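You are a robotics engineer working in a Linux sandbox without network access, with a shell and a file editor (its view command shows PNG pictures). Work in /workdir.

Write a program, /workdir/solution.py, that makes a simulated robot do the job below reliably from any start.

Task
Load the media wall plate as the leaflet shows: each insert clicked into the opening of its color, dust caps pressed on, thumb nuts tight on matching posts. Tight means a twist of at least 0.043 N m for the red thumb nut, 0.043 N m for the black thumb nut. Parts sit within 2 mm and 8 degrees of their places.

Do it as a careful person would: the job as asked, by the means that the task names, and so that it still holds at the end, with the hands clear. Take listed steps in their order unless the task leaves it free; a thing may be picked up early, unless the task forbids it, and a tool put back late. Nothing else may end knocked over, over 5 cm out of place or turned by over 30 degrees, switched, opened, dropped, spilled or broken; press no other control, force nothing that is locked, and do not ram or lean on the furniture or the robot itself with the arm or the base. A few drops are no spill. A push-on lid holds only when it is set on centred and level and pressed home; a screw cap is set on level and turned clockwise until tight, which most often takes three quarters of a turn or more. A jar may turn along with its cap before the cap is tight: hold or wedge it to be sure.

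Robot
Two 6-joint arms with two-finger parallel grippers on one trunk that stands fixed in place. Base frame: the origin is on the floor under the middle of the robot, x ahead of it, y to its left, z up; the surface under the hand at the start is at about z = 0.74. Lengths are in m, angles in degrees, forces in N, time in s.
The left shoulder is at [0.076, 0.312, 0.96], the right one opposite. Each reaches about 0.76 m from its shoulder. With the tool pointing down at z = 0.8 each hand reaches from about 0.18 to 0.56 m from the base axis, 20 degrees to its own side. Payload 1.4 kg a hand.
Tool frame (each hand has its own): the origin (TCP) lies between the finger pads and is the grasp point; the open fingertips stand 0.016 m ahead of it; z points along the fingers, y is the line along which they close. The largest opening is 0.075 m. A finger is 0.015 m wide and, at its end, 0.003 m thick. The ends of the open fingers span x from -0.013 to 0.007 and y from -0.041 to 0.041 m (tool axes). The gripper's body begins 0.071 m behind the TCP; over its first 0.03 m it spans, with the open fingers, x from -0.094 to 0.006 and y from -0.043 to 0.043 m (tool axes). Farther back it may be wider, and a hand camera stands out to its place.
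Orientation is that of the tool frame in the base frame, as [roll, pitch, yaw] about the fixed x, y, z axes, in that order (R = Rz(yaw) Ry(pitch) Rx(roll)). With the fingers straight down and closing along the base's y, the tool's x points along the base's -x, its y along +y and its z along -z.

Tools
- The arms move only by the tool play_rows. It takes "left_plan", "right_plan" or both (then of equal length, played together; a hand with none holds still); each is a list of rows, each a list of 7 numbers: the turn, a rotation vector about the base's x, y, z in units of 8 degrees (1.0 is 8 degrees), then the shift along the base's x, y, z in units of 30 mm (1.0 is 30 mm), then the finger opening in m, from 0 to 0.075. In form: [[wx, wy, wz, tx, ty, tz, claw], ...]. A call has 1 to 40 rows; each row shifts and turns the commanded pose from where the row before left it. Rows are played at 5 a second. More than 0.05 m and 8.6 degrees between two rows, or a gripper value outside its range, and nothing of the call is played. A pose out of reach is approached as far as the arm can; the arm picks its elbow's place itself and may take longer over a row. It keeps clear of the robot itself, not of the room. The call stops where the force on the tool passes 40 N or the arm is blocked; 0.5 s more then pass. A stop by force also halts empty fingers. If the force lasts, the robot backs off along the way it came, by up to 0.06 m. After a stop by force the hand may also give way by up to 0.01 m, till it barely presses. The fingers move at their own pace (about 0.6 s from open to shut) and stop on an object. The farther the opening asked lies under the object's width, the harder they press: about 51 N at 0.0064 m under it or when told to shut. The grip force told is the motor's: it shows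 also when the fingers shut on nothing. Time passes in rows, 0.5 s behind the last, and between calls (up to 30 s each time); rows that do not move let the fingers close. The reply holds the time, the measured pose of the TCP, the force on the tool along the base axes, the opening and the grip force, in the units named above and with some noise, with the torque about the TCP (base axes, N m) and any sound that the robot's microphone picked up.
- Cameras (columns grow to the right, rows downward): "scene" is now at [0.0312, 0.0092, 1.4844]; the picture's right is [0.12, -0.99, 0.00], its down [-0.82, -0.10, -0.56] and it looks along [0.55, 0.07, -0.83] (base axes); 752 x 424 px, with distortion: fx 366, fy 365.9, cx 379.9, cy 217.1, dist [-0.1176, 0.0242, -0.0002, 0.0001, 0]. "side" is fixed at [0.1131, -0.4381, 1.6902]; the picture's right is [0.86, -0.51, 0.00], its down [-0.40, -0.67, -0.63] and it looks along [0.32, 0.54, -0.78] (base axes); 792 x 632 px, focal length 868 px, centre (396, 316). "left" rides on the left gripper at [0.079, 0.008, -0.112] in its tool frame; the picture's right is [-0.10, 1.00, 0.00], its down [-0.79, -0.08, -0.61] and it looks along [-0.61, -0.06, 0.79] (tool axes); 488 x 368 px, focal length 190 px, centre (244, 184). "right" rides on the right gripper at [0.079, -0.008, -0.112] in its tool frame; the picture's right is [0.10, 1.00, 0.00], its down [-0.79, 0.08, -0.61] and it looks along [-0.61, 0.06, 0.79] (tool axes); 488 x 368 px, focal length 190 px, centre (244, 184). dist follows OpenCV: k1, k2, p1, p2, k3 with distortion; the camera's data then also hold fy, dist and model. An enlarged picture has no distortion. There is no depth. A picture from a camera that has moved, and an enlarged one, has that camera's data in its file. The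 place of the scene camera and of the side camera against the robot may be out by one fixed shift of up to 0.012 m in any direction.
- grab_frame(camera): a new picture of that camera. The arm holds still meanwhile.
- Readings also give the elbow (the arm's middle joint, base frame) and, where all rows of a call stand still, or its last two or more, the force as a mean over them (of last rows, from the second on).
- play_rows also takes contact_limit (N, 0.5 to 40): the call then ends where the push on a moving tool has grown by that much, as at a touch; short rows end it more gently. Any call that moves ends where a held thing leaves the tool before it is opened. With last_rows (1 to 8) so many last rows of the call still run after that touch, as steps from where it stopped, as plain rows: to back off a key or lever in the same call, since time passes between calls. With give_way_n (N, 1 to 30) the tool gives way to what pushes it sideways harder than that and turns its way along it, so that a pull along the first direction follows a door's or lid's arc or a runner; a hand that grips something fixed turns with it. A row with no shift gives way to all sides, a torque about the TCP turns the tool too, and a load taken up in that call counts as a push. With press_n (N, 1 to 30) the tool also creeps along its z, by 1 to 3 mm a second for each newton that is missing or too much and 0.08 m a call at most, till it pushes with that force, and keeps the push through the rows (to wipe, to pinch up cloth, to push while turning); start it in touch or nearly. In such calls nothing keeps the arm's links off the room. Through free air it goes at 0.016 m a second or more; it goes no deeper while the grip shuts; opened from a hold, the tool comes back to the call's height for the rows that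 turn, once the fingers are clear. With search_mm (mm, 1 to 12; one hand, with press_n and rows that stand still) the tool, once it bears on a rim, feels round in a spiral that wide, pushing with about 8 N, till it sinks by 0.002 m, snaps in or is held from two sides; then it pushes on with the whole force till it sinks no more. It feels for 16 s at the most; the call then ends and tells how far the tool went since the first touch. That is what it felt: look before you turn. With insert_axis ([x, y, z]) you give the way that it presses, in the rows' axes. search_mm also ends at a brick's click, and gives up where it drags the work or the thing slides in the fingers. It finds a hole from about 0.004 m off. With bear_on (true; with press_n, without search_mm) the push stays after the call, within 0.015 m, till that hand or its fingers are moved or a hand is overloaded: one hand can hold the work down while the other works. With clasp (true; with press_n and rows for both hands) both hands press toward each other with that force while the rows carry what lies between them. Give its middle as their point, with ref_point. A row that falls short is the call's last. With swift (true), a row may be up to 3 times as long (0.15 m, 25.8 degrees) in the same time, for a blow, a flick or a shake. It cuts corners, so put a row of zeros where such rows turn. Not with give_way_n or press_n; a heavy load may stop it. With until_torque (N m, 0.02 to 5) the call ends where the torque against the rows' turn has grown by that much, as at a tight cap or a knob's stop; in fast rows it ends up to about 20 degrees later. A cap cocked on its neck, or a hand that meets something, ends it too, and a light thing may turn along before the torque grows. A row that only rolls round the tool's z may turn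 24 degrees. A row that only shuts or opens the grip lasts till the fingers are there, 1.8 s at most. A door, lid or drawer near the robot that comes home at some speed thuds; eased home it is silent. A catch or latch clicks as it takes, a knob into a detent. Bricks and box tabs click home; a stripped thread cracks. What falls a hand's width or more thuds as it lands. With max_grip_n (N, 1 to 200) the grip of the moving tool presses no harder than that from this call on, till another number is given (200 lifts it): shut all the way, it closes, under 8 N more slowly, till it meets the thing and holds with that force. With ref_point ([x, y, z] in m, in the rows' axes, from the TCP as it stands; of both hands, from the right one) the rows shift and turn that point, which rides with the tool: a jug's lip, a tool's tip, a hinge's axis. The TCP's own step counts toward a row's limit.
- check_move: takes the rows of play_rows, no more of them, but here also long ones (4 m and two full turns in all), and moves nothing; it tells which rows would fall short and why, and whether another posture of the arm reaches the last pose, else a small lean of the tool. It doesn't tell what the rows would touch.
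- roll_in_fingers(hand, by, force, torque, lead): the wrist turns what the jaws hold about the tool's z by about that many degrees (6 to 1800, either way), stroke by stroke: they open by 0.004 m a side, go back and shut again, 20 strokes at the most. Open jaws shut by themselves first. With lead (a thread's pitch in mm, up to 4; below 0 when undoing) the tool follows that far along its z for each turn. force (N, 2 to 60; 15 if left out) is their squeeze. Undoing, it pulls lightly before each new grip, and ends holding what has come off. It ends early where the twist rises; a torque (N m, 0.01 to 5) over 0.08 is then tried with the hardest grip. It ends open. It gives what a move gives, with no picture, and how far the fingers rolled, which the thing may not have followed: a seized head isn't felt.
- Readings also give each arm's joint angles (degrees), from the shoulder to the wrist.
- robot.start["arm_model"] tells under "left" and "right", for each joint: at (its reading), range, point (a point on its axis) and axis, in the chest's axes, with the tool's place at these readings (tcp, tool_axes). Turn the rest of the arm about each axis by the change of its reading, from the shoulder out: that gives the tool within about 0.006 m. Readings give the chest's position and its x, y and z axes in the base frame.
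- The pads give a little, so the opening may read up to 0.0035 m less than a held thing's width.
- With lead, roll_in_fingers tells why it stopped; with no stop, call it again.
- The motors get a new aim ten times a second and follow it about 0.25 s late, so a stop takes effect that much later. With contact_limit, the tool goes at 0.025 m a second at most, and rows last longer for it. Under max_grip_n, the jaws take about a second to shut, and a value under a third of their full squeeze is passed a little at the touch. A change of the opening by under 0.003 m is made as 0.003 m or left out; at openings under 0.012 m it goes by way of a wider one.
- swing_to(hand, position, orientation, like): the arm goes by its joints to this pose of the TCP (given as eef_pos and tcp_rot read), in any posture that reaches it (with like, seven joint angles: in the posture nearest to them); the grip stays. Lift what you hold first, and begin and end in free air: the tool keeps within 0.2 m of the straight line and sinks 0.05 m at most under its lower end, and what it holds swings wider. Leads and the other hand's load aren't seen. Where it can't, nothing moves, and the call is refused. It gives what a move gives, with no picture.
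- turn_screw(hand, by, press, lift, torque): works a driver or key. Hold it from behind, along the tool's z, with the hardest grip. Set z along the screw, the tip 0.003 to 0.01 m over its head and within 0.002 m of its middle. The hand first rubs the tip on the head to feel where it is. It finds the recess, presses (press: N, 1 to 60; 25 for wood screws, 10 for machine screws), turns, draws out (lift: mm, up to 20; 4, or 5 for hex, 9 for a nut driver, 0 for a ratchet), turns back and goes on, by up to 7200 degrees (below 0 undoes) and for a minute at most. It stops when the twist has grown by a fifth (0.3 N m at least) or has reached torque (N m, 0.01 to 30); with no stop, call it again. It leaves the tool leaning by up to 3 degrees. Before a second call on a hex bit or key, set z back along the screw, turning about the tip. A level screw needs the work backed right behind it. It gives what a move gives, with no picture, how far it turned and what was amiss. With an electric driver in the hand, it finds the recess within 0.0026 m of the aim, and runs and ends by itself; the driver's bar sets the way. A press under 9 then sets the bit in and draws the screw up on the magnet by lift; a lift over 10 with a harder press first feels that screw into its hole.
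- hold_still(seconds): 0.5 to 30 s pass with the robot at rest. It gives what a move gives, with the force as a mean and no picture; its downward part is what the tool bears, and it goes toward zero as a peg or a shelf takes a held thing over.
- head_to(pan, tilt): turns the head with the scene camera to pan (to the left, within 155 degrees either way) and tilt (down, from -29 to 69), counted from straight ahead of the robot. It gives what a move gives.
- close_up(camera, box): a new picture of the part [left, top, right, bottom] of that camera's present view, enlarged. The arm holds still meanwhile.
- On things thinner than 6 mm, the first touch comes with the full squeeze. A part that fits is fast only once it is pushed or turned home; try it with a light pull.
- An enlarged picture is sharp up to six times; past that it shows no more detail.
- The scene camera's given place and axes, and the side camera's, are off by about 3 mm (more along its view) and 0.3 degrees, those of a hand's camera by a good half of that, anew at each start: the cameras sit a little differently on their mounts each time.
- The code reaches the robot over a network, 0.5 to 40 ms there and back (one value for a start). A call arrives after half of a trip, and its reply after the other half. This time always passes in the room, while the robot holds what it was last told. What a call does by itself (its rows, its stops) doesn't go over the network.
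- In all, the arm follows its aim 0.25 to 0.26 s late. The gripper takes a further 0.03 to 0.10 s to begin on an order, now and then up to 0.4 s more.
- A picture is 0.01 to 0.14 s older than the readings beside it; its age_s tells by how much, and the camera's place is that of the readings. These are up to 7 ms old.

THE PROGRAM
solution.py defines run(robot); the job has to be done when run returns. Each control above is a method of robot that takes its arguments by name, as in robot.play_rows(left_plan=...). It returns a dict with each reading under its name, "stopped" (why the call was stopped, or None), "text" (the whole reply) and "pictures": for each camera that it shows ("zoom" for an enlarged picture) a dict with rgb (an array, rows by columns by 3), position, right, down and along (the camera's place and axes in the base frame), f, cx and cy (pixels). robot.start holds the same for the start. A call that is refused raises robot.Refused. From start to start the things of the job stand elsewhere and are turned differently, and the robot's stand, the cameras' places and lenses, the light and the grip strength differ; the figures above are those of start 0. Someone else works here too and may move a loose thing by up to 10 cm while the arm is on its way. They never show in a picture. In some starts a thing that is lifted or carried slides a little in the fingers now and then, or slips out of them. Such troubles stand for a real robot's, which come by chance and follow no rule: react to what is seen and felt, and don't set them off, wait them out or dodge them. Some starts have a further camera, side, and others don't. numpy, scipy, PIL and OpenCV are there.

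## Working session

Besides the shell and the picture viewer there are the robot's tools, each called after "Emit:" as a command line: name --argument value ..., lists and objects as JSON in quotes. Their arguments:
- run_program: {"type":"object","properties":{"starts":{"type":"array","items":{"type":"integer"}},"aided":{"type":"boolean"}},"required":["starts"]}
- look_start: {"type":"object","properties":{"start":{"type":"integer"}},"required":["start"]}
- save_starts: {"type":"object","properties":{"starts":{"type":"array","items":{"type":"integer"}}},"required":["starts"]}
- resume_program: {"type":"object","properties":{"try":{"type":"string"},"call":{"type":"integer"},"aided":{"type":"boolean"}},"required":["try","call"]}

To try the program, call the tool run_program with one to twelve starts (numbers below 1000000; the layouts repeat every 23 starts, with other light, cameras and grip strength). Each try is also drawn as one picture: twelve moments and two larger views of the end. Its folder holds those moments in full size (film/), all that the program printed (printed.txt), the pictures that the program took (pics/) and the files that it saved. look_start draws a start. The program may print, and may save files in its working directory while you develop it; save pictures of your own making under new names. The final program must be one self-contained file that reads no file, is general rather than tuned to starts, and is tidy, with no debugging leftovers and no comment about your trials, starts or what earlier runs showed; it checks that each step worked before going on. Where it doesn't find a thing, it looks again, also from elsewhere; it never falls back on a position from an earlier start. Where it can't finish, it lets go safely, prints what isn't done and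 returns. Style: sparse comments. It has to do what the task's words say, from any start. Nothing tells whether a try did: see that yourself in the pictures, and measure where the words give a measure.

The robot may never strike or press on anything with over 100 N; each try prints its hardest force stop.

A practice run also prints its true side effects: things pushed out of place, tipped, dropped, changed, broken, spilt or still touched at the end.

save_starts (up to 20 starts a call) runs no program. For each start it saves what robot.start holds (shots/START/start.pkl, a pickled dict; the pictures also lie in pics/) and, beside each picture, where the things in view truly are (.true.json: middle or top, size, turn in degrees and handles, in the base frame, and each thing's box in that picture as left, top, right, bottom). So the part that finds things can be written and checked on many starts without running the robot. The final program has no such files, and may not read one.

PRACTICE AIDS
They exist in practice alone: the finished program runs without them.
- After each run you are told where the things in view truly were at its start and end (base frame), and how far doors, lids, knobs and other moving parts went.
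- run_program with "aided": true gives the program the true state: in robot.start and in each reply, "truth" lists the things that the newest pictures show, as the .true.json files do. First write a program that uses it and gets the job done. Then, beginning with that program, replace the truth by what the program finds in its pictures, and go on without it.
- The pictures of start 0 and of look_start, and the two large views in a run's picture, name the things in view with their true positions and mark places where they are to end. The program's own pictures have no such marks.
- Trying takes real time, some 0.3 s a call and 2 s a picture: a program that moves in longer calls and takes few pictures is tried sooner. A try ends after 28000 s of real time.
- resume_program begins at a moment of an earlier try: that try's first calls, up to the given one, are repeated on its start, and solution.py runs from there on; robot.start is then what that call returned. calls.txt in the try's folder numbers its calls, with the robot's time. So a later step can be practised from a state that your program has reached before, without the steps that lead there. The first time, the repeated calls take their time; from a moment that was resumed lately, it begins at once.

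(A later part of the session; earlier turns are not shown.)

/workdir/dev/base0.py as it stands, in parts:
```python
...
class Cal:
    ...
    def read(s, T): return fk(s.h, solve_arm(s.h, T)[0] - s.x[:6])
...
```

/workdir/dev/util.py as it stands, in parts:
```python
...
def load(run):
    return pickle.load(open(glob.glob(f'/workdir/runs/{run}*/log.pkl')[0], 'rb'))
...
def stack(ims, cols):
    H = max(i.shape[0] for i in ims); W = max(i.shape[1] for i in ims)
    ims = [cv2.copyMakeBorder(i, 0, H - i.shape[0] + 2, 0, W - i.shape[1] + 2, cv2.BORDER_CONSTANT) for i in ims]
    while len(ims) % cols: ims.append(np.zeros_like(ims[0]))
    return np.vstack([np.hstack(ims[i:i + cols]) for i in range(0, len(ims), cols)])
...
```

Emit:
run_program --starts '[0,3,4,5,6,7,8,9,10,11,12,13]' --aided true

```text
start 0: the program ran to its end; ended at 7 s after 20 calls; force stops 0; side effects: none; picture: runs/016_start0/film.png
truly, at the start (base frame, m): wall plate holder middle [0.55, 0.063, 0.76], turned -81.0 degrees; grey video coupler middle [0.564, 0.361, 0.783], turned -88.0 degrees; orange data jack middle [0.566, 0.311, 0.782], turned -88.0 degrees; blue data jack middle [0.568, 0.261, 0.782], turned -88.0 degrees; black speaker post middle [0.642, -0.134, 0.748], turned -106.0 degrees; white coax coupler middle [0.532, -0.164, 0.76], turned 93.0 degrees; red speaker post middle [0.644, -0.179, 0.748], turned 82.0 degrees; dust cap middle [0.567, 0.219, 0.752], turned -10.0 degrees; dust cap middle [0.534, 0.362, 0.758], turned 4.0 degrees; red thumb nut middle [0.438, -0.155, 0.748], turned 10.0 degrees; black thumb nut middle [0.485, -0.091, 0.76], turned 163.0 degrees; jack parts board middle [0.534, 0.31, 0.758], turned -88.0 degrees
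truly, at the end (base frame, m): wall plate holder middle [0.55, 0.063, 0.76], turned -81.0 degrees; grey video coupler middle [0.564, 0.361, 0.783], turned -88.0 degrees; orange data jack middle [0.566, 0.311, 0.782], turned -88.0 degrees; blue data jack middle [0.568, 0.261, 0.782], turned -88.0 degrees; black speaker post middle [0.642, -0.134, 0.748], turned -106.0 degrees; white coax coupler middle [0.532, -0.164, 0.76], turned 93.0 degrees; red speaker post middle [0.644, -0.179, 0.748], turned 82.0 degrees; dust cap middle [0.567, 0.219, 0.752], turned -10.0 degrees; dust cap middle [0.534, 0.362, 0.758], turned 4.0 degrees; red thumb nut middle [0.438, -0.155, 0.748], turned 10.0 degrees; black thumb nut middle [0.485, -0.091, 0.76], turned 163.0 degrees; jack parts board middle [0.534, 0.31, 0.758], turned -88.0 degrees

start 3: the program ran to its end; ended at 7 s after 20 calls; force stops 0; side effects: none; picture: runs/016_start3/film.png
truly, at the start (base frame, m): wall plate holder middle [0.552, 0.008, 0.76], turned -90.0 degrees; grey video coupler middle [0.572, 0.324, 0.783], turned -83.0 degrees; orange data jack middle [0.578, 0.274, 0.782], turned -83.0 degrees; blue data jack middle [0.585, 0.224, 0.782], turned -83.0 degrees; black speaker post middle [0.541, -0.171, 0.76], turned -73.0 degrees; white coax coupler middle [0.499, -0.111, 0.75], turned 90.0 degrees; red speaker post middle [0.636, -0.143, 0.75], turned 10.0 degrees; dust cap middle [0.469, 0.349, 0.749], turned 75.0 degrees; dust cap middle [0.509, 0.166, 0.749], turned 6.0 degrees; red thumb nut middle [0.523, -0.217, 0.76], turned -134.0 degrees; black thumb nut middle [0.442, -0.214, 0.748], turned 95.0 degrees; jack parts board middle [0.546, 0.27, 0.758],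 turned -83.0 degrees; post parts board middle [0.54, -0.21, 0.758], turned -90.0 degrees
truly, at the end (base frame, m): wall plate holder middle [0.552, 0.008, 0.76], turned -90.0 degrees; grey video coupler middle [0.572, 0.324, 0.783], turned -83.0 degrees; orange data jack middle [0.578, 0.274, 0.782], turned -83.0 degrees; blue data jack middle [0.585, 0.224, 0.782], turned -83.0 degrees; black speaker post middle [0.541, -0.171, 0.76], turned -73.0 degrees; white coax coupler middle [0.499, -0.111, 0.75], turned 90.0 degrees; red speaker post middle [0.636, -0.143, 0.75], turned 10.0 degrees; dust cap middle [0.469, 0.349, 0.749], turned 75.0 degrees; dust cap middle [0.509, 0.166, 0.749], turned 6.0 degrees; red thumb nut middle [0.523, -0.217, 0.76], turned -134.0 degrees; black thumb nut middle [0.442, -0.214, 0.748], turned 95.0 degrees

start 4: the program ran to its end; ended at 8 s after 20 calls; force stops 0; side effects: none; picture: runs/016_start4/film.png
truly, at the start (base frame, m): wall plate holder middle [0.564, -0.073, 0.76], turned -93.0 degrees; grey video coupler middle [0.578, 0.195, 0.783], turned -88.0 degrees; orange data jack middle [0.58, 0.145, 0.782], turned -88.0 degrees; blue data jack middle [0.582, 0.095, 0.782], turned -88.0 degrees; black speaker post middle [0.531, -0.269, 0.76], turned 40.0 degrees; white coax coupler middle [0.631, -0.234, 0.75], turned 30.0 degrees; red speaker post middle [0.453, -0.26, 0.748], turned -77.0 degrees; dust cap middle [0.499, 0.075, 0.758], turned -154.0 degrees; dust cap middle [0.517, 0.208, 0.758], turned -139.0 degrees; red thumb nut middle [0.554, -0.222, 0.748], turned -99.0 degrees; black thumb nut middle [0.51, -0.34, 0.76], turned -90.0 degrees; post parts board middle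 [0.54, -0.31, 0.758], turned -90.0 degrees; jack parts board middle [0.548, 0.143, 0.758], turned -88.0 degrees
truly, at the end (base frame, m): wall plate holder middle [0.564, -0.073, 0.76], turned -93.0 degrees; grey video coupler middle [0.578, 0.195, 0.783], turned -88.0 degrees; orange data jack middle [0.58, 0.145, 0.782], turned -88.0 degrees; blue data jack middle [0.582, 0.095, 0.782], turned -88.0 degrees; black speaker post middle [0.531, -0.269, 0.76], turned 40.0 degrees; white coax coupler middle [0.631, -0.234, 0.75], turned 30.0 degrees; red speaker post middle [0.453, -0.26, 0.748], turned -77.0 degrees; dust cap middle [0.499, 0.075, 0.758], turned -154.0 degrees; dust cap middle [0.517, 0.208, 0.758], turned -139.0 degrees; red thumb nut middle [0.554, -0.222, 0.748], turned -99.0 degrees; black thumb nut middle [0.51, -0.34, 0.76], turned -90.0 degrees; post parts board middle [0.54, -0.31, 0.758], turned -90.0 degrees

start 5: the program ran to its end; ended at 8 s after 20 calls; force stops 0; side effects: none; picture: runs/016_start5/film.png
truly, at the start (base frame, m): wall plate holder middle [0.544, -0.019, 0.76], turned -85.0 degrees; grey video coupler middle [0.58, 0.247, 0.783], turned -102.0 degrees; orange data jack middle [0.569, 0.198, 0.782], turned -102.0 degrees; blue data jack middle [0.559, 0.149, 0.782], turned -102.0 degrees; black speaker post middle [0.526, -0.222, 0.76], turned -75.0 degrees; white coax coupler middle [0.505, -0.164, 0.751], turned 85.0 degrees; red speaker post middle [0.615, -0.275, 0.748], turned 92.0 degrees; dust cap middle [0.604, 0.141, 0.746], turned -144.0 degrees; dust cap middle [0.502, 0.182, 0.758], turned -102.0 degrees; red thumb nut middle [0.482, -0.214, 0.76], turned 8.0 degrees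; black thumb nut middle [0.51, -0.29, 0.76], turned -90.0 degrees; jack parts board middle [0.538, 0.205, 0.758], turned -102.0 degrees; post parts board middle [0.54, -0.26, 0.758], turned -90.0 degrees
truly, at the end (base frame, m): wall plate holder middle [0.544, -0.019, 0.76], turned -85.0 degrees; grey video coupler middle [0.58, 0.247, 0.783], turned -102.0 degrees; orange data jack middle [0.569, 0.198, 0.782], turned -102.0 degrees; blue data jack middle [0.559, 0.149, 0.782], turned -102.0 degrees; black speaker post middle [0.526, -0.222, 0.76], turned -75.0 degrees; white coax coupler middle [0.505, -0.164, 0.751], turned 85.0 degrees; red speaker post middle [0.615, -0.275, 0.748], turned 92.0 degrees; dust cap middle [0.604, 0.141, 0.746], turned -144.0 degrees; dust cap middle [0.502, 0.182, 0.758], turned -102.0 degrees; red thumb nut middle [0.482, -0.214, 0.76], turned 8.0 degrees; black thumb nut middle [0.51, -0.29, 0.76], turned -90.0 degrees

start 6: the program ran to its end; ended at 7 s after 20 calls; force stops 0; side effects: none; picture: runs/016_start6/film.png
truly, at the start (base frame, m): wall plate holder middle [0.545, 0.041, 0.76], turned -90.0 degrees; grey video coupler middle [0.574, 0.317, 0.783], turned -92.0 degrees; orange data jack middle [0.572, 0.267, 0.782], turned -92.0 degrees; blue data jack middle [0.57, 0.217, 0.782], turned -92.0 degrees; black speaker post middle [0.508, -0.214, 0.76], turned 52.0 degrees; white coax coupler middle [0.488, -0.146, 0.76], turned 154.0 degrees; red speaker post middle [0.619, -0.085, 0.748], turned 123.0 degrees; dust cap middle [0.51, 0.328, 0.758], turned -6.0 degrees; dust cap middle [0.531, 0.2, 0.758], turned 66.0 degrees; red thumb nut middle [0.549, -0.122, 0.748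], turned 124.0 degrees; black thumb nut middle [0.472, -0.192, 0.748], turned 77.0 degrees; jack parts board middle [0.54, 0.268, 0.758], turned -92.0 degrees
truly, at the end (base frame, m): wall plate holder middle [0.545, 0.041, 0.76], turned -90.0 degrees; grey video coupler middle [0.574, 0.317, 0.783], turned -92.0 degrees; orange data jack middle [0.572, 0.267, 0.782], turned -92.0 degrees; blue data jack middle [0.57, 0.217, 0.782], turned -92.0 degrees; black speaker post middle [0.508, -0.214, 0.76], turned 52.0 degrees; white coax coupler middle [0.488, -0.146, 0.76], turned 154.0 degrees; red speaker post middle [0.619, -0.085, 0.748], turned 123.0 degrees; dust cap middle [0.51, 0.328, 0.758], turned -6.0 degrees; dust cap middle [0.531, 0.2, 0.758], turned 66.0 degrees; red thumb nut middle [0.549, -0.122, 0.748], turned 124.0 degrees; black thumb nut middle [0.472, -0.192, 0.748], turned 77.0 degrees

start 7: the program ran to its end; ended at 8 s after 20 calls; force stops 0; side effects: none; picture: runs/016_start7/film.png
truly, at the start (base frame, m): wall plate holder middle [0.549, 0.126, 0.76], turned -98.0 degrees; grey video coupler middle [0.572, 0.4, 0.783], turned -90.0 degrees; orange data jack middle [0.572, 0.35, 0.782], turned -90.0 degrees; blue data jack middle [0.572, 0.3, 0.782], turned -90.0 degrees; black speaker post middle [0.612, -0.103, 0.748], turned -114.0 degrees; white coax coupler middle [0.476, -0.001, 0.75], turned 115.0 degrees; red speaker post middle [0.572, -0.16, 0.778], turned -90.0 degrees; dust cap middle [0.459, 0.283, 0.749], turned -32.0 degrees; dust cap middle [0.498, 0.421, 0.758], turned 168.0 degrees; red thumb nut middle [0.51, -0.08, 0.76], turned -90.0 degrees; black thumb nut middle [0.51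, -0.14, 0.76], turned -90.0 degrees; jack parts board middle [0.54, 0.35, 0.758], turned -90.0 degrees
truly, at the end (base frame, m): wall plate holder middle [0.549, 0.126, 0.76], turned -98.0 degrees; grey video coupler middle [0.572, 0.4, 0.783], turned -90.0 degrees; orange data jack middle [0.572, 0.35, 0.782], turned -90.0 degrees; blue data jack middle [0.572, 0.3, 0.782], turned -90.0 degrees; black speaker post middle [0.612, -0.103, 0.748], turned -114.0 degrees; white coax coupler middle [0.476, -0.001, 0.75], turned 115.0 degrees; red speaker post middle [0.572, -0.16, 0.778], turned -90.0 degrees; dust cap middle [0.459, 0.283, 0.749], turned -32.0 degrees; dust cap middle [0.498, 0.421, 0.758], turned 168.0 degrees; red thumb nut middle [0.51, -0.08, 0.76], turned -90.0 degrees; black thumb nut middle [0.51, -0.14, 0.76], turned -90.0 degrees; jack parts board middle [0.54, 0.35, 0.758], turned -90.0 degrees

start 8: the program ran to its end; ended at 8 s after 20 calls; force stops 0; side effects: none; picture: runs/016_start8/film.png
truly, at the start (base frame, m): wall plate holder middle [0.561, 0.074, 0.76], turned -78.0 degrees; grey video coupler middle [0.572, 0.354, 0.783], turned -100.0 degrees; orange data jack middle [0.563, 0.304, 0.782], turned -100.0 degrees; blue data jack middle [0.555, 0.255, 0.782], turned -100.0 degrees; black speaker post middle [0.572, -0.11, 0.778], turned -90.0 degrees; white coax coupler middle [0.534, -0.163, 0.76], turned 61.0 degrees; red speaker post middle [0.524, -0.118, 0.76], turned -58.0 degrees; dust cap middle [0.488, 0.364, 0.758], turned -13.0 degrees; dust cap middle [0.499, 0.241, 0.758], turned 3.0 degrees; red thumb nut middle [0.446, -0.122, 0.748], turned 29.0 degrees; black thumb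 nut middle [0.51, -0.19, 0.76], turned -90.0 degrees; jack parts board middle [0.532, 0.31, 0.758], turned -100.0 degrees; post parts board middle [0.54, -0.16, 0.758], turned -90.0 degrees
truly, at the end (base frame, m): wall plate holder middle [0.561, 0.074, 0.76], turned -78.0 degrees; grey video coupler middle [0.572, 0.354, 0.783], turned -100.0 degrees; orange data jack middle [0.563, 0.304, 0.782], turned -100.0 degrees; blue data jack middle [0.555, 0.255, 0.782], turned -100.0 degrees; black speaker post middle [0.572, -0.11, 0.778], turned -90.0 degrees; white coax coupler middle [0.534, -0.163, 0.76], turned 61.0 degrees; red speaker post middle [0.524, -0.118, 0.76], turned -58.0 degrees; dust cap middle [0.488, 0.364, 0.758], turned -13.0 degrees; dust cap middle [0.499, 0.241, 0.758], turned 3.0 degrees; red thumb nut middle [0.446, -0.122, 0.748], turned 29.0 degrees; black thumb nut middle [0.51, -0.19, 0.76], turned -90.0 degrees; jack parts board middle [0.532, 0.31, 0.758], turned -100.0 degrees

start 9: the program ran to its end; ended at 8 s after 20 calls; force stops 0; side effects: none; picture: runs/016_start9/film.png
truly, at the start (base frame, m): wall plate holder middle [0.548, 0.135, 0.76], turned -82.0 degrees; grey video coupler middle [0.572, 0.4, 0.783], turned -90.0 degrees; orange data jack middle [0.572, 0.35, 0.782], turned -90.0 degrees; blue data jack middle [0.572, 0.3, 0.782], turned -90.0 degrees; black speaker post middle [0.489, -0.091, 0.76], turned 148.0 degrees; white coax coupler middle [0.625, -0.117, 0.75], turned -17.0 degrees; red speaker post middle [0.621, -0.218, 0.75], turned -49.0 degrees; dust cap middle [0.484, 0.408, 0.758], turned -144.0 degrees; dust cap middle [0.461, 0.297, 0.749], turned -107.0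 degrees; red thumb nut middle [0.503, -0.041, 0.76], turned 80.0 degrees; black thumb nut middle [0.51, -0.14, 0.76], turned -90.0 degrees; jack parts board middle [0.54, 0.35, 0.758], turned -90.0 degrees
truly, at the end (base frame, m): wall plate holder middle [0.548, 0.135, 0.76], turned -82.0 degrees; grey video coupler middle [0.572, 0.4, 0.783], turned -90.0 degrees; orange data jack middle [0.572, 0.35, 0.782], turned -90.0 degrees; blue data jack middle [0.572, 0.3, 0.782], turned -90.0 degrees; black speaker post middle [0.489, -0.091, 0.76], turned 148.0 degrees; white coax coupler middle [0.625, -0.117, 0.75], turned -17.0 degrees; red speaker post middle [0.621, -0.218, 0.75], turned -49.0 degrees; dust cap middle [0.484, 0.408, 0.758], turned -144.0 degrees; dust cap middle [0.461, 0.297, 0.749], turned -107.0 degrees; red thumb nut middle [0.503, -0.041, 0.76], turned 80.0 degrees; black thumb nut middle [0.51, -0.14, 0.76], turned -90.0 degrees; jack parts board middle [0.54, 0.35, 0.758], turned -90.0 degrees

start 10: the program ran to its end; ended at 7 s after 20 calls; force stops 0; side effects: none; picture: runs/016_start10/film.png
truly, at the start (base frame, m): wall plate holder middle [0.552, 0.028, 0.76], turned -94.0 degrees; grey video coupler middle [0.548, 0.302, 0.783], turned -84.0 degrees; orange data jack middle [0.554, 0.253, 0.782], turned -84.0 degrees; blue data jack middle [0.56, 0.203, 0.782], turned -84.0 degrees; black speaker post middle [0.592, -0.107, 0.75], turned 72.0 degrees; white coax coupler middle [0.505, -0.189, 0.76], turned -171.0 degrees; red speaker post middle [0.504, -0.135, 0.76], turned 118.0 degrees; dust cap middle [0.475, 0.148, 0.749], turned -64.0 degrees; dust cap middle [0.496, 0.299, 0.758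], turned 111.0 degrees; red thumb nut middle [0.471, -0.193, 0.748], turned -99.0 degrees; black thumb nut middle [0.51, -0.24, 0.76], turned -90.0 degrees; jack parts board middle [0.522, 0.249, 0.758], turned -84.0 degrees; post parts board middle [0.54, -0.21, 0.758], turned -90.0 degrees
truly, at the end (base frame, m): wall plate holder middle [0.552, 0.028, 0.76], turned -94.0 degrees; grey video coupler middle [0.548, 0.302, 0.783], turned -84.0 degrees; orange data jack middle [0.554, 0.253, 0.782], turned -84.0 degrees; blue data jack middle [0.56, 0.203, 0.782], turned -84.0 degrees; black speaker post middle [0.592, -0.107, 0.75], turned 72.0 degrees; white coax coupler middle [0.505, -0.189, 0.76], turned -171.0 degrees; red speaker post middle [0.504, -0.135, 0.76], turned 118.0 degrees; dust cap middle [0.475, 0.148, 0.749], turned -64.0 degrees; dust cap middle [0.496, 0.299, 0.758], turned 111.0 degrees; red thumb nut middle [0.471, -0.193, 0.748], turned -99.0 degrees; black thumb nut middle [0.51, -0.24, 0.76], turned -90.0 degrees; jack parts board middle [0.522, 0.249, 0.758], turned -84.0 degrees

start 11: the program ran to its end; ended at 7 s after 20 calls; force stops 0; side effects: none; picture: runs/016_start11/film.png
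truly, at the start (base frame, m): wall plate holder middle [0.563, -0.065, 0.76], turned -93.0 degrees; grey video coupler middle [0.567, 0.195, 0.783], turned -92.0 degrees; orange data jack middle [0.565, 0.145, 0.782], turned -92.0 degrees; blue data jack middle [0.563, 0.095, 0.782], turned -92.0 degrees; black speaker post middle [0.503, -0.31, 0.76], turned 145.0 degrees; white coax coupler middle [0.526, -0.233, 0.76], turned 83.0 degrees; red speaker post middle [0.539, -0.311, 0.76], turned 75.0 degrees; dust cap middle [0.501, 0.125, 0.758], turned 157.0 degrees; dust cap middle [0.485, 0.221, 0.758], turned -83.0 degrees; red thumb nut middle [0.588, -0.222, 0.748], turned -119.0 degrees; black thumb nut middle [0.452, -0.275, 0.747], turned 32.0 degrees; post parts board middle [0.54, -0.31, 0.758], turned -90.0 degrees; jack parts board middle [0.533, 0.146, 0.758], turned -92.0 degrees
truly, at the end (base frame, m): wall plate holder middle [0.563, -0.065, 0.76], turned -93.0 degrees; grey video coupler middle [0.567, 0.195, 0.783], turned -92.0 degrees; orange data jack middle [0.565, 0.145, 0.782], turned -92.0 degrees; blue data jack middle [0.563, 0.095, 0.782], turned -92.0 degrees; black speaker post middle [0.503, -0.31, 0.76], turned 145.0 degrees; white coax coupler middle [0.526, -0.233, 0.76], turned 83.0 degrees; red speaker post middle [0.539, -0.311, 0.76], turned 75.0 degrees; dust cap middle [0.501, 0.125, 0.758], turned 157.0 degrees; dust cap middle [0.485, 0.221, 0.758], turned -83.0 degrees; red thumb nut middle [0.588, -0.222, 0.748], turned -119.0 degrees; black thumb nut middle [0.452, -0.275, 0.747], turned 32.0 degrees; post parts board middle [0.54, -0.31, 0.758], turned -90.0 degrees

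start 12: the program ran to its end; ended at 7 s after 20 calls; force stops 0; side effects: none; picture: runs/016_start12/film.png
truly, at the start (base frame, m): wall plate holder middle [0.561, 0.028, 0.76], turned -88.0 degrees; grey video coupler middle [0.534, 0.329, 0.783], turned -68.0 degrees; orange data jack middle [0.552, 0.283, 0.782], turned -68.0 degrees; blue data jack middle [0.571, 0.236, 0.782], turned -68.0 degrees; black speaker post middle [0.527, -0.142, 0.76], turned -28.0 degrees; white coax coupler middle [0.611, -0.221, 0.748], turned -93.0 degrees; red speaker post middle [0.453, -0.139, 0.75], turned -174.0 degrees; dust cap middle [0.478, 0.329, 0.758], turned 175.0 degrees; dust cap middle [0.52, 0.202, 0.758], turned -175.0 degrees; red thumb nut middle [0.461, -0.218, 0.747], turned -104.0 degrees; black thumb nut middle [0.608, -0.293, 0.748], turned -112.0 degrees; jack parts board middle [0.523, 0.271, 0.758], turned -68.0 degrees; post parts board middle [0.54, -0.21, 0.758], turned -90.0 degrees
truly, at the end (base frame, m): wall plate holder middle [0.561, 0.028, 0.76], turned -88.0 degrees; grey video coupler middle [0.534, 0.329, 0.783], turned -68.0 degrees; orange data jack middle [0.552, 0.283, 0.782], turned -68.0 degrees; blue data jack middle [0.571, 0.236, 0.782], turned -68.0 degrees; black speaker post middle [0.527, -0.142, 0.76], turned -28.0 degrees; white coax coupler middle [0.611, -0.221, 0.748], turned -93.0 degrees; red speaker post middle [0.453, -0.139, 0.75], turned -174.0 degrees; dust cap middle [0.478, 0.329, 0.758], turned 175.0 degrees; dust cap middle [0.52, 0.202, 0.758], turned -175.0 degrees; red thumb nut middle [0.461, -0.218, 0.747], turned -104.0 degrees; black thumb nut middle [0.608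, -0.293, 0.748], turned -112.0 degrees; jack parts board middle [0.523, 0.271, 0.758], turned -68.0 degrees

start 13: the program ran to its end; ended at 8 s after 20 calls; force stops 0; side effects: none; picture: runs/016_start13/film.png
truly, at the start (base frame, m): wall plate holder middle [0.552, 0.033, 0.76], turned -100.0 degrees; grey video coupler middle [0.568, 0.344, 0.783], turned -73.0 degrees; orange data jack middle [0.583, 0.296, 0.782], turned -73.0 degrees; blue data jack middle [0.598, 0.248, 0.782], turned -73.0 degrees; black speaker post middle [0.532, -0.184, 0.76], turned 54.0 degrees; white coax coupler middle [0.572, -0.21, 0.779], turned -90.0 degrees; red speaker post middle [0.572, -0.26, 0.778], turned -90.0 degrees; dust cap middle [0.467, 0.261, 0.746], turned -56.0 degrees; dust cap middle [0.522, 0.311, 0.758], turned 8.0 degrees; red thumb nut middle [0.537, -0.141, 0.76], turned 6.0 degrees; black thumb nut middle [0.502, -0.099, 0.748], turned -106.0 degrees; post parts board middle [0.54, -0.21, 0.758], turned -90.0 degrees; jack parts board middle [0.553, 0.287, 0.758], turned -73.0 degrees
truly, at the end (base frame, m): wall plate holder middle [0.552, 0.033, 0.76], turned -100.0 degrees; grey video coupler middle [0.568, 0.344, 0.783], turned -73.0 degrees; orange data jack middle [0.583, 0.296, 0.782], turned -73.0 degrees; blue data jack middle [0.598, 0.248, 0.782], turned -73.0 degrees; black speaker post middle [0.532, -0.184, 0.76], turned 54.0 degrees; white coax coupler middle [0.572, -0.21, 0.779], turned -90.0 degrees; red speaker post middle [0.572, -0.26, 0.778], turned -90.0 degrees; dust cap middle [0.467, 0.261, 0.746], turned -56.0 degrees; dust cap middle [0.522, 0.311, 0.758], turned 8.0 degrees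; red thumb nut middle [0.537, -0.141, 0.76], turned 6.0 degrees; black thumb nut middle [0.502, -0.099, 0.748], turned -106.0 degrees
```

```bash
cd /workdir && cat > /tmp/v.py <<'E'
exec(open('/workdir/dev/util.py').read().split("for f in")[0])
ims=[]
for s in (0,3,4,5,6,7,8,9,10,11,12,13):
    d=pickle.load(open(f'runs/016_start{s}/data.pkl','rb'))
    ims.append(cv2.resize(np.ascontiguousarray(d['lens']['rgb'][60:340,150:600,::-1]),None,fx=1.05,fy=1.05))
cv2.imwrite('/tmp/a.png',stack(ims,4))
E
python3 /tmp/v.py
```

```text
(no output)
```

View /tmp/a.png

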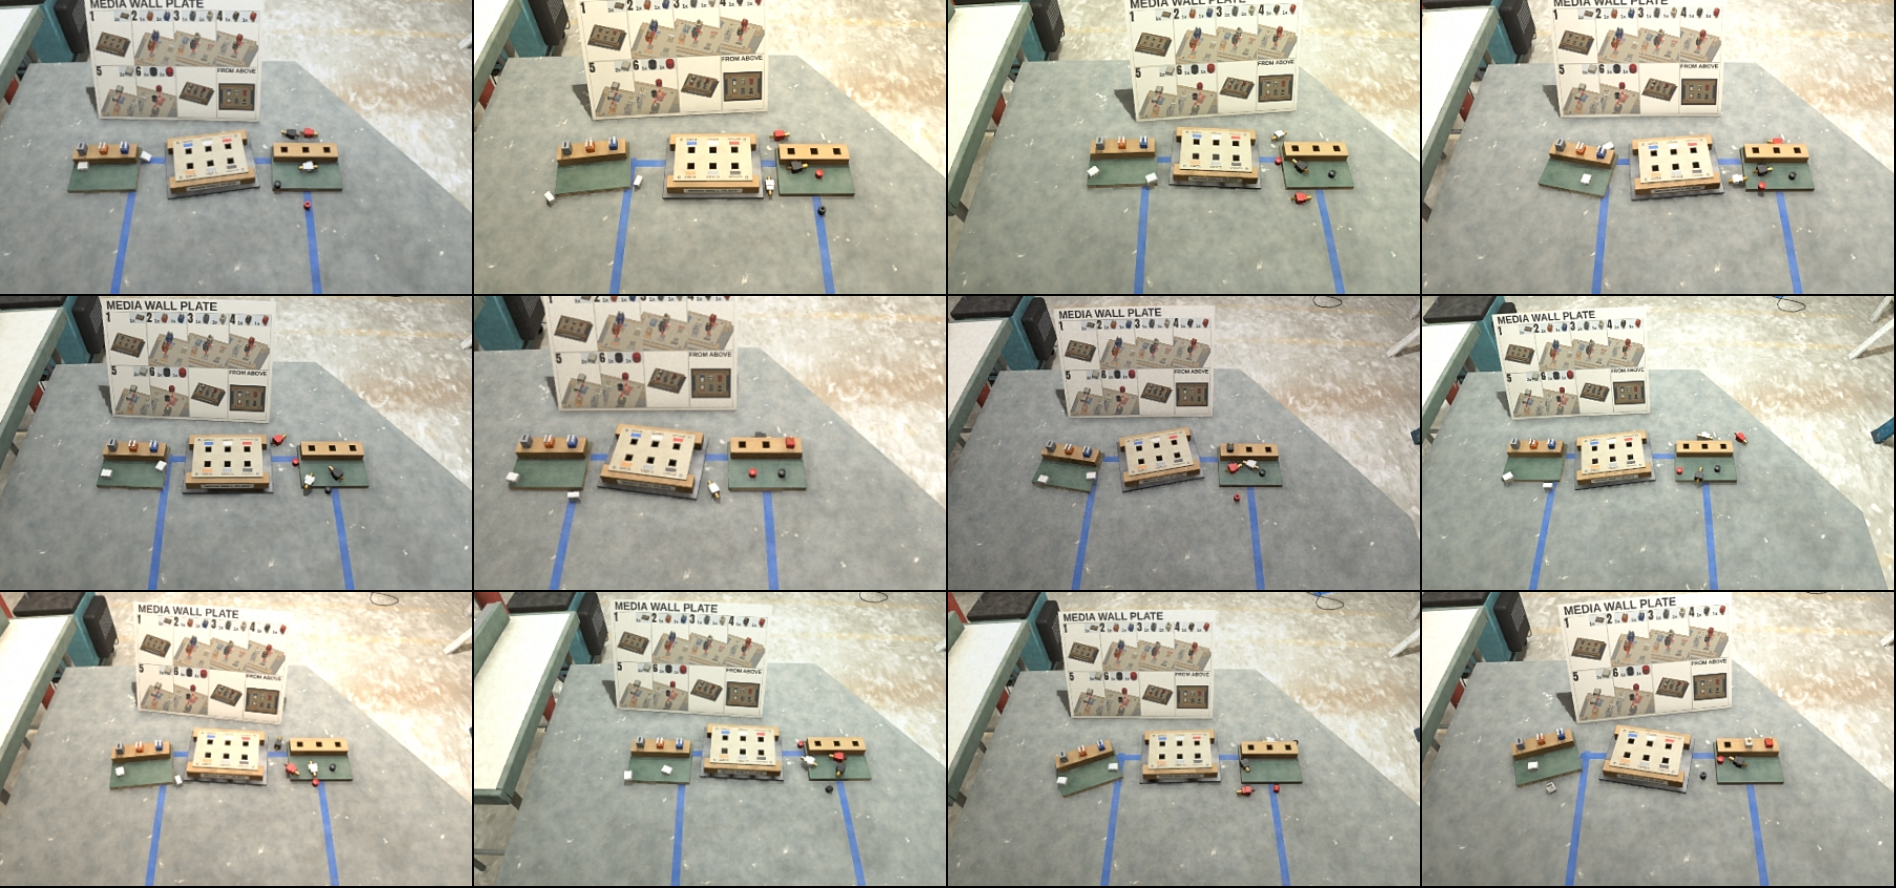

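```bash
cd /workdir && ls -la . src dev && cat mk.sh
```

```text
.:
total 88
drwxr-xr-x  9 agent agent  4096 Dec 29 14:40 .
drwxr-xr-x 22 root  root   4096 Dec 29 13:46 ..
drwxr-xr-x  2 agent agent  4096 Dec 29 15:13 __pycache__
drwxr-xr-x  2 agent agent  4096 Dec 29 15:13 dev
-rwxr-xr-x  1 agent agent   171 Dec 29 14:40 mk.sh
drwxr-xr-x  2 agent agent  4096 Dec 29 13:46 pics
drwxr-xr-x 41 agent agent  4096 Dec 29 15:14 runs
drwxr-xr-x 42 agent agent  4096 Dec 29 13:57 shots
-rw-r--r--  1 agent agent 33435 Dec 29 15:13 solution.py
drwxr-xr-x  2 agent agent  4096 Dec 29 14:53 src
drwxr-xr-x  3 agent agent  4096 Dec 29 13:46 start0
-rw-r--r--  1 agent agent   647 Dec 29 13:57 tools_list.py

dev:
total 112
drwxr-xr-x 2 agent agent 4096 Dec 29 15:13 .
drwxr-xr-x 9 agent agent 4096 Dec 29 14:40 ..
-rw-r--r-- 1 agent agent 5284 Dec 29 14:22 base0.py
-rw-r--r-- 1 agent agent 2129 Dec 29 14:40 base1.py
-rw-r--r-- 1 agent agent 5183 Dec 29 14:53 base2.py
-rw-r--r-- 1 agent agent 1106 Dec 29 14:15 cal1.py
-rw-r--r-- 1 agent agent 2487 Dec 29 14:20 cal2.py
-rw-r--r-- 1 agent agent 1808 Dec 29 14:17 dims.py
-rw-r--r-- 1 agent agent 2081 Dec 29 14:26 dims_parts.py
-rw-r--r-- 1 agent agent 1374 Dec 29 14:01 e1.py
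-rw-r--r-- 1 agent agent  702 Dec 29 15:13 e10.py
-rw-r--r-- 1 agent agent 2335 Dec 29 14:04 e2.py
-rw-r--r-- 1 agent agent 2373 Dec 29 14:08 e3.py
-rw-r--r-- 1 agent agent 2019 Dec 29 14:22 e4.py
-rw-r--r-- 1 agent agent 1633 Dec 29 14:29 e5.py
-rw-r--r-- 1 agent agent 3616 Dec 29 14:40 e6.py
-rw-r--r-- 1 agent agent 2449 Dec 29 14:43 e7.py
-rw-r--r-- 1 agent agent 3584 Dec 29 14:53 e8.py
-rw-r--r-- 1 agent agent 1695 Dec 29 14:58 e9.py
-rw-r--r-- 1 agent agent 1369 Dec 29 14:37 fing.py
-rw-r--r-- 1 agent agent 1811 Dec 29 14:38 fing2.py
-rw-r--r-- 1 agent agent  705 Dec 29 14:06 mont.py
-rw-r--r-- 1 agent agent 2323 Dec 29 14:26 parts0.py
-rw-r--r-- 1 agent agent 1984 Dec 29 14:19 plate0.py
-rw-r--r-- 1 agent agent  967 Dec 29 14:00 t_kin.py
-rw-r--r-- 1 agent agent 2122 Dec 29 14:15 util.py

src:
total 48
drwxr-xr-x 2 agent agent 4096 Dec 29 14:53 .
drwxr-xr-x 9 agent agent 4096 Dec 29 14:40 ..
-rw-r--r-- 1 agent agent 3327 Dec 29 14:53 a_kin.py
-rw-r--r-- 1 agent agent 5826 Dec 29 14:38 b_shapes.py
-rw-r--r-- 1 agent agent 3209 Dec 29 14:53 c_things.py
-rw-r--r-- 1 agent agent 9222 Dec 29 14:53 d_vision.py
-rw-r--r-- 1 agent agent 9020 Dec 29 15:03 e_arm.py
#!/bin/bash
cd /workdir; cat src/a_kin.py src/b_shapes.py src/c_things.py src/d_vision.py src/e_arm.py "$@" > solution.py; python3 -m py_compile solution.py && echo built
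```

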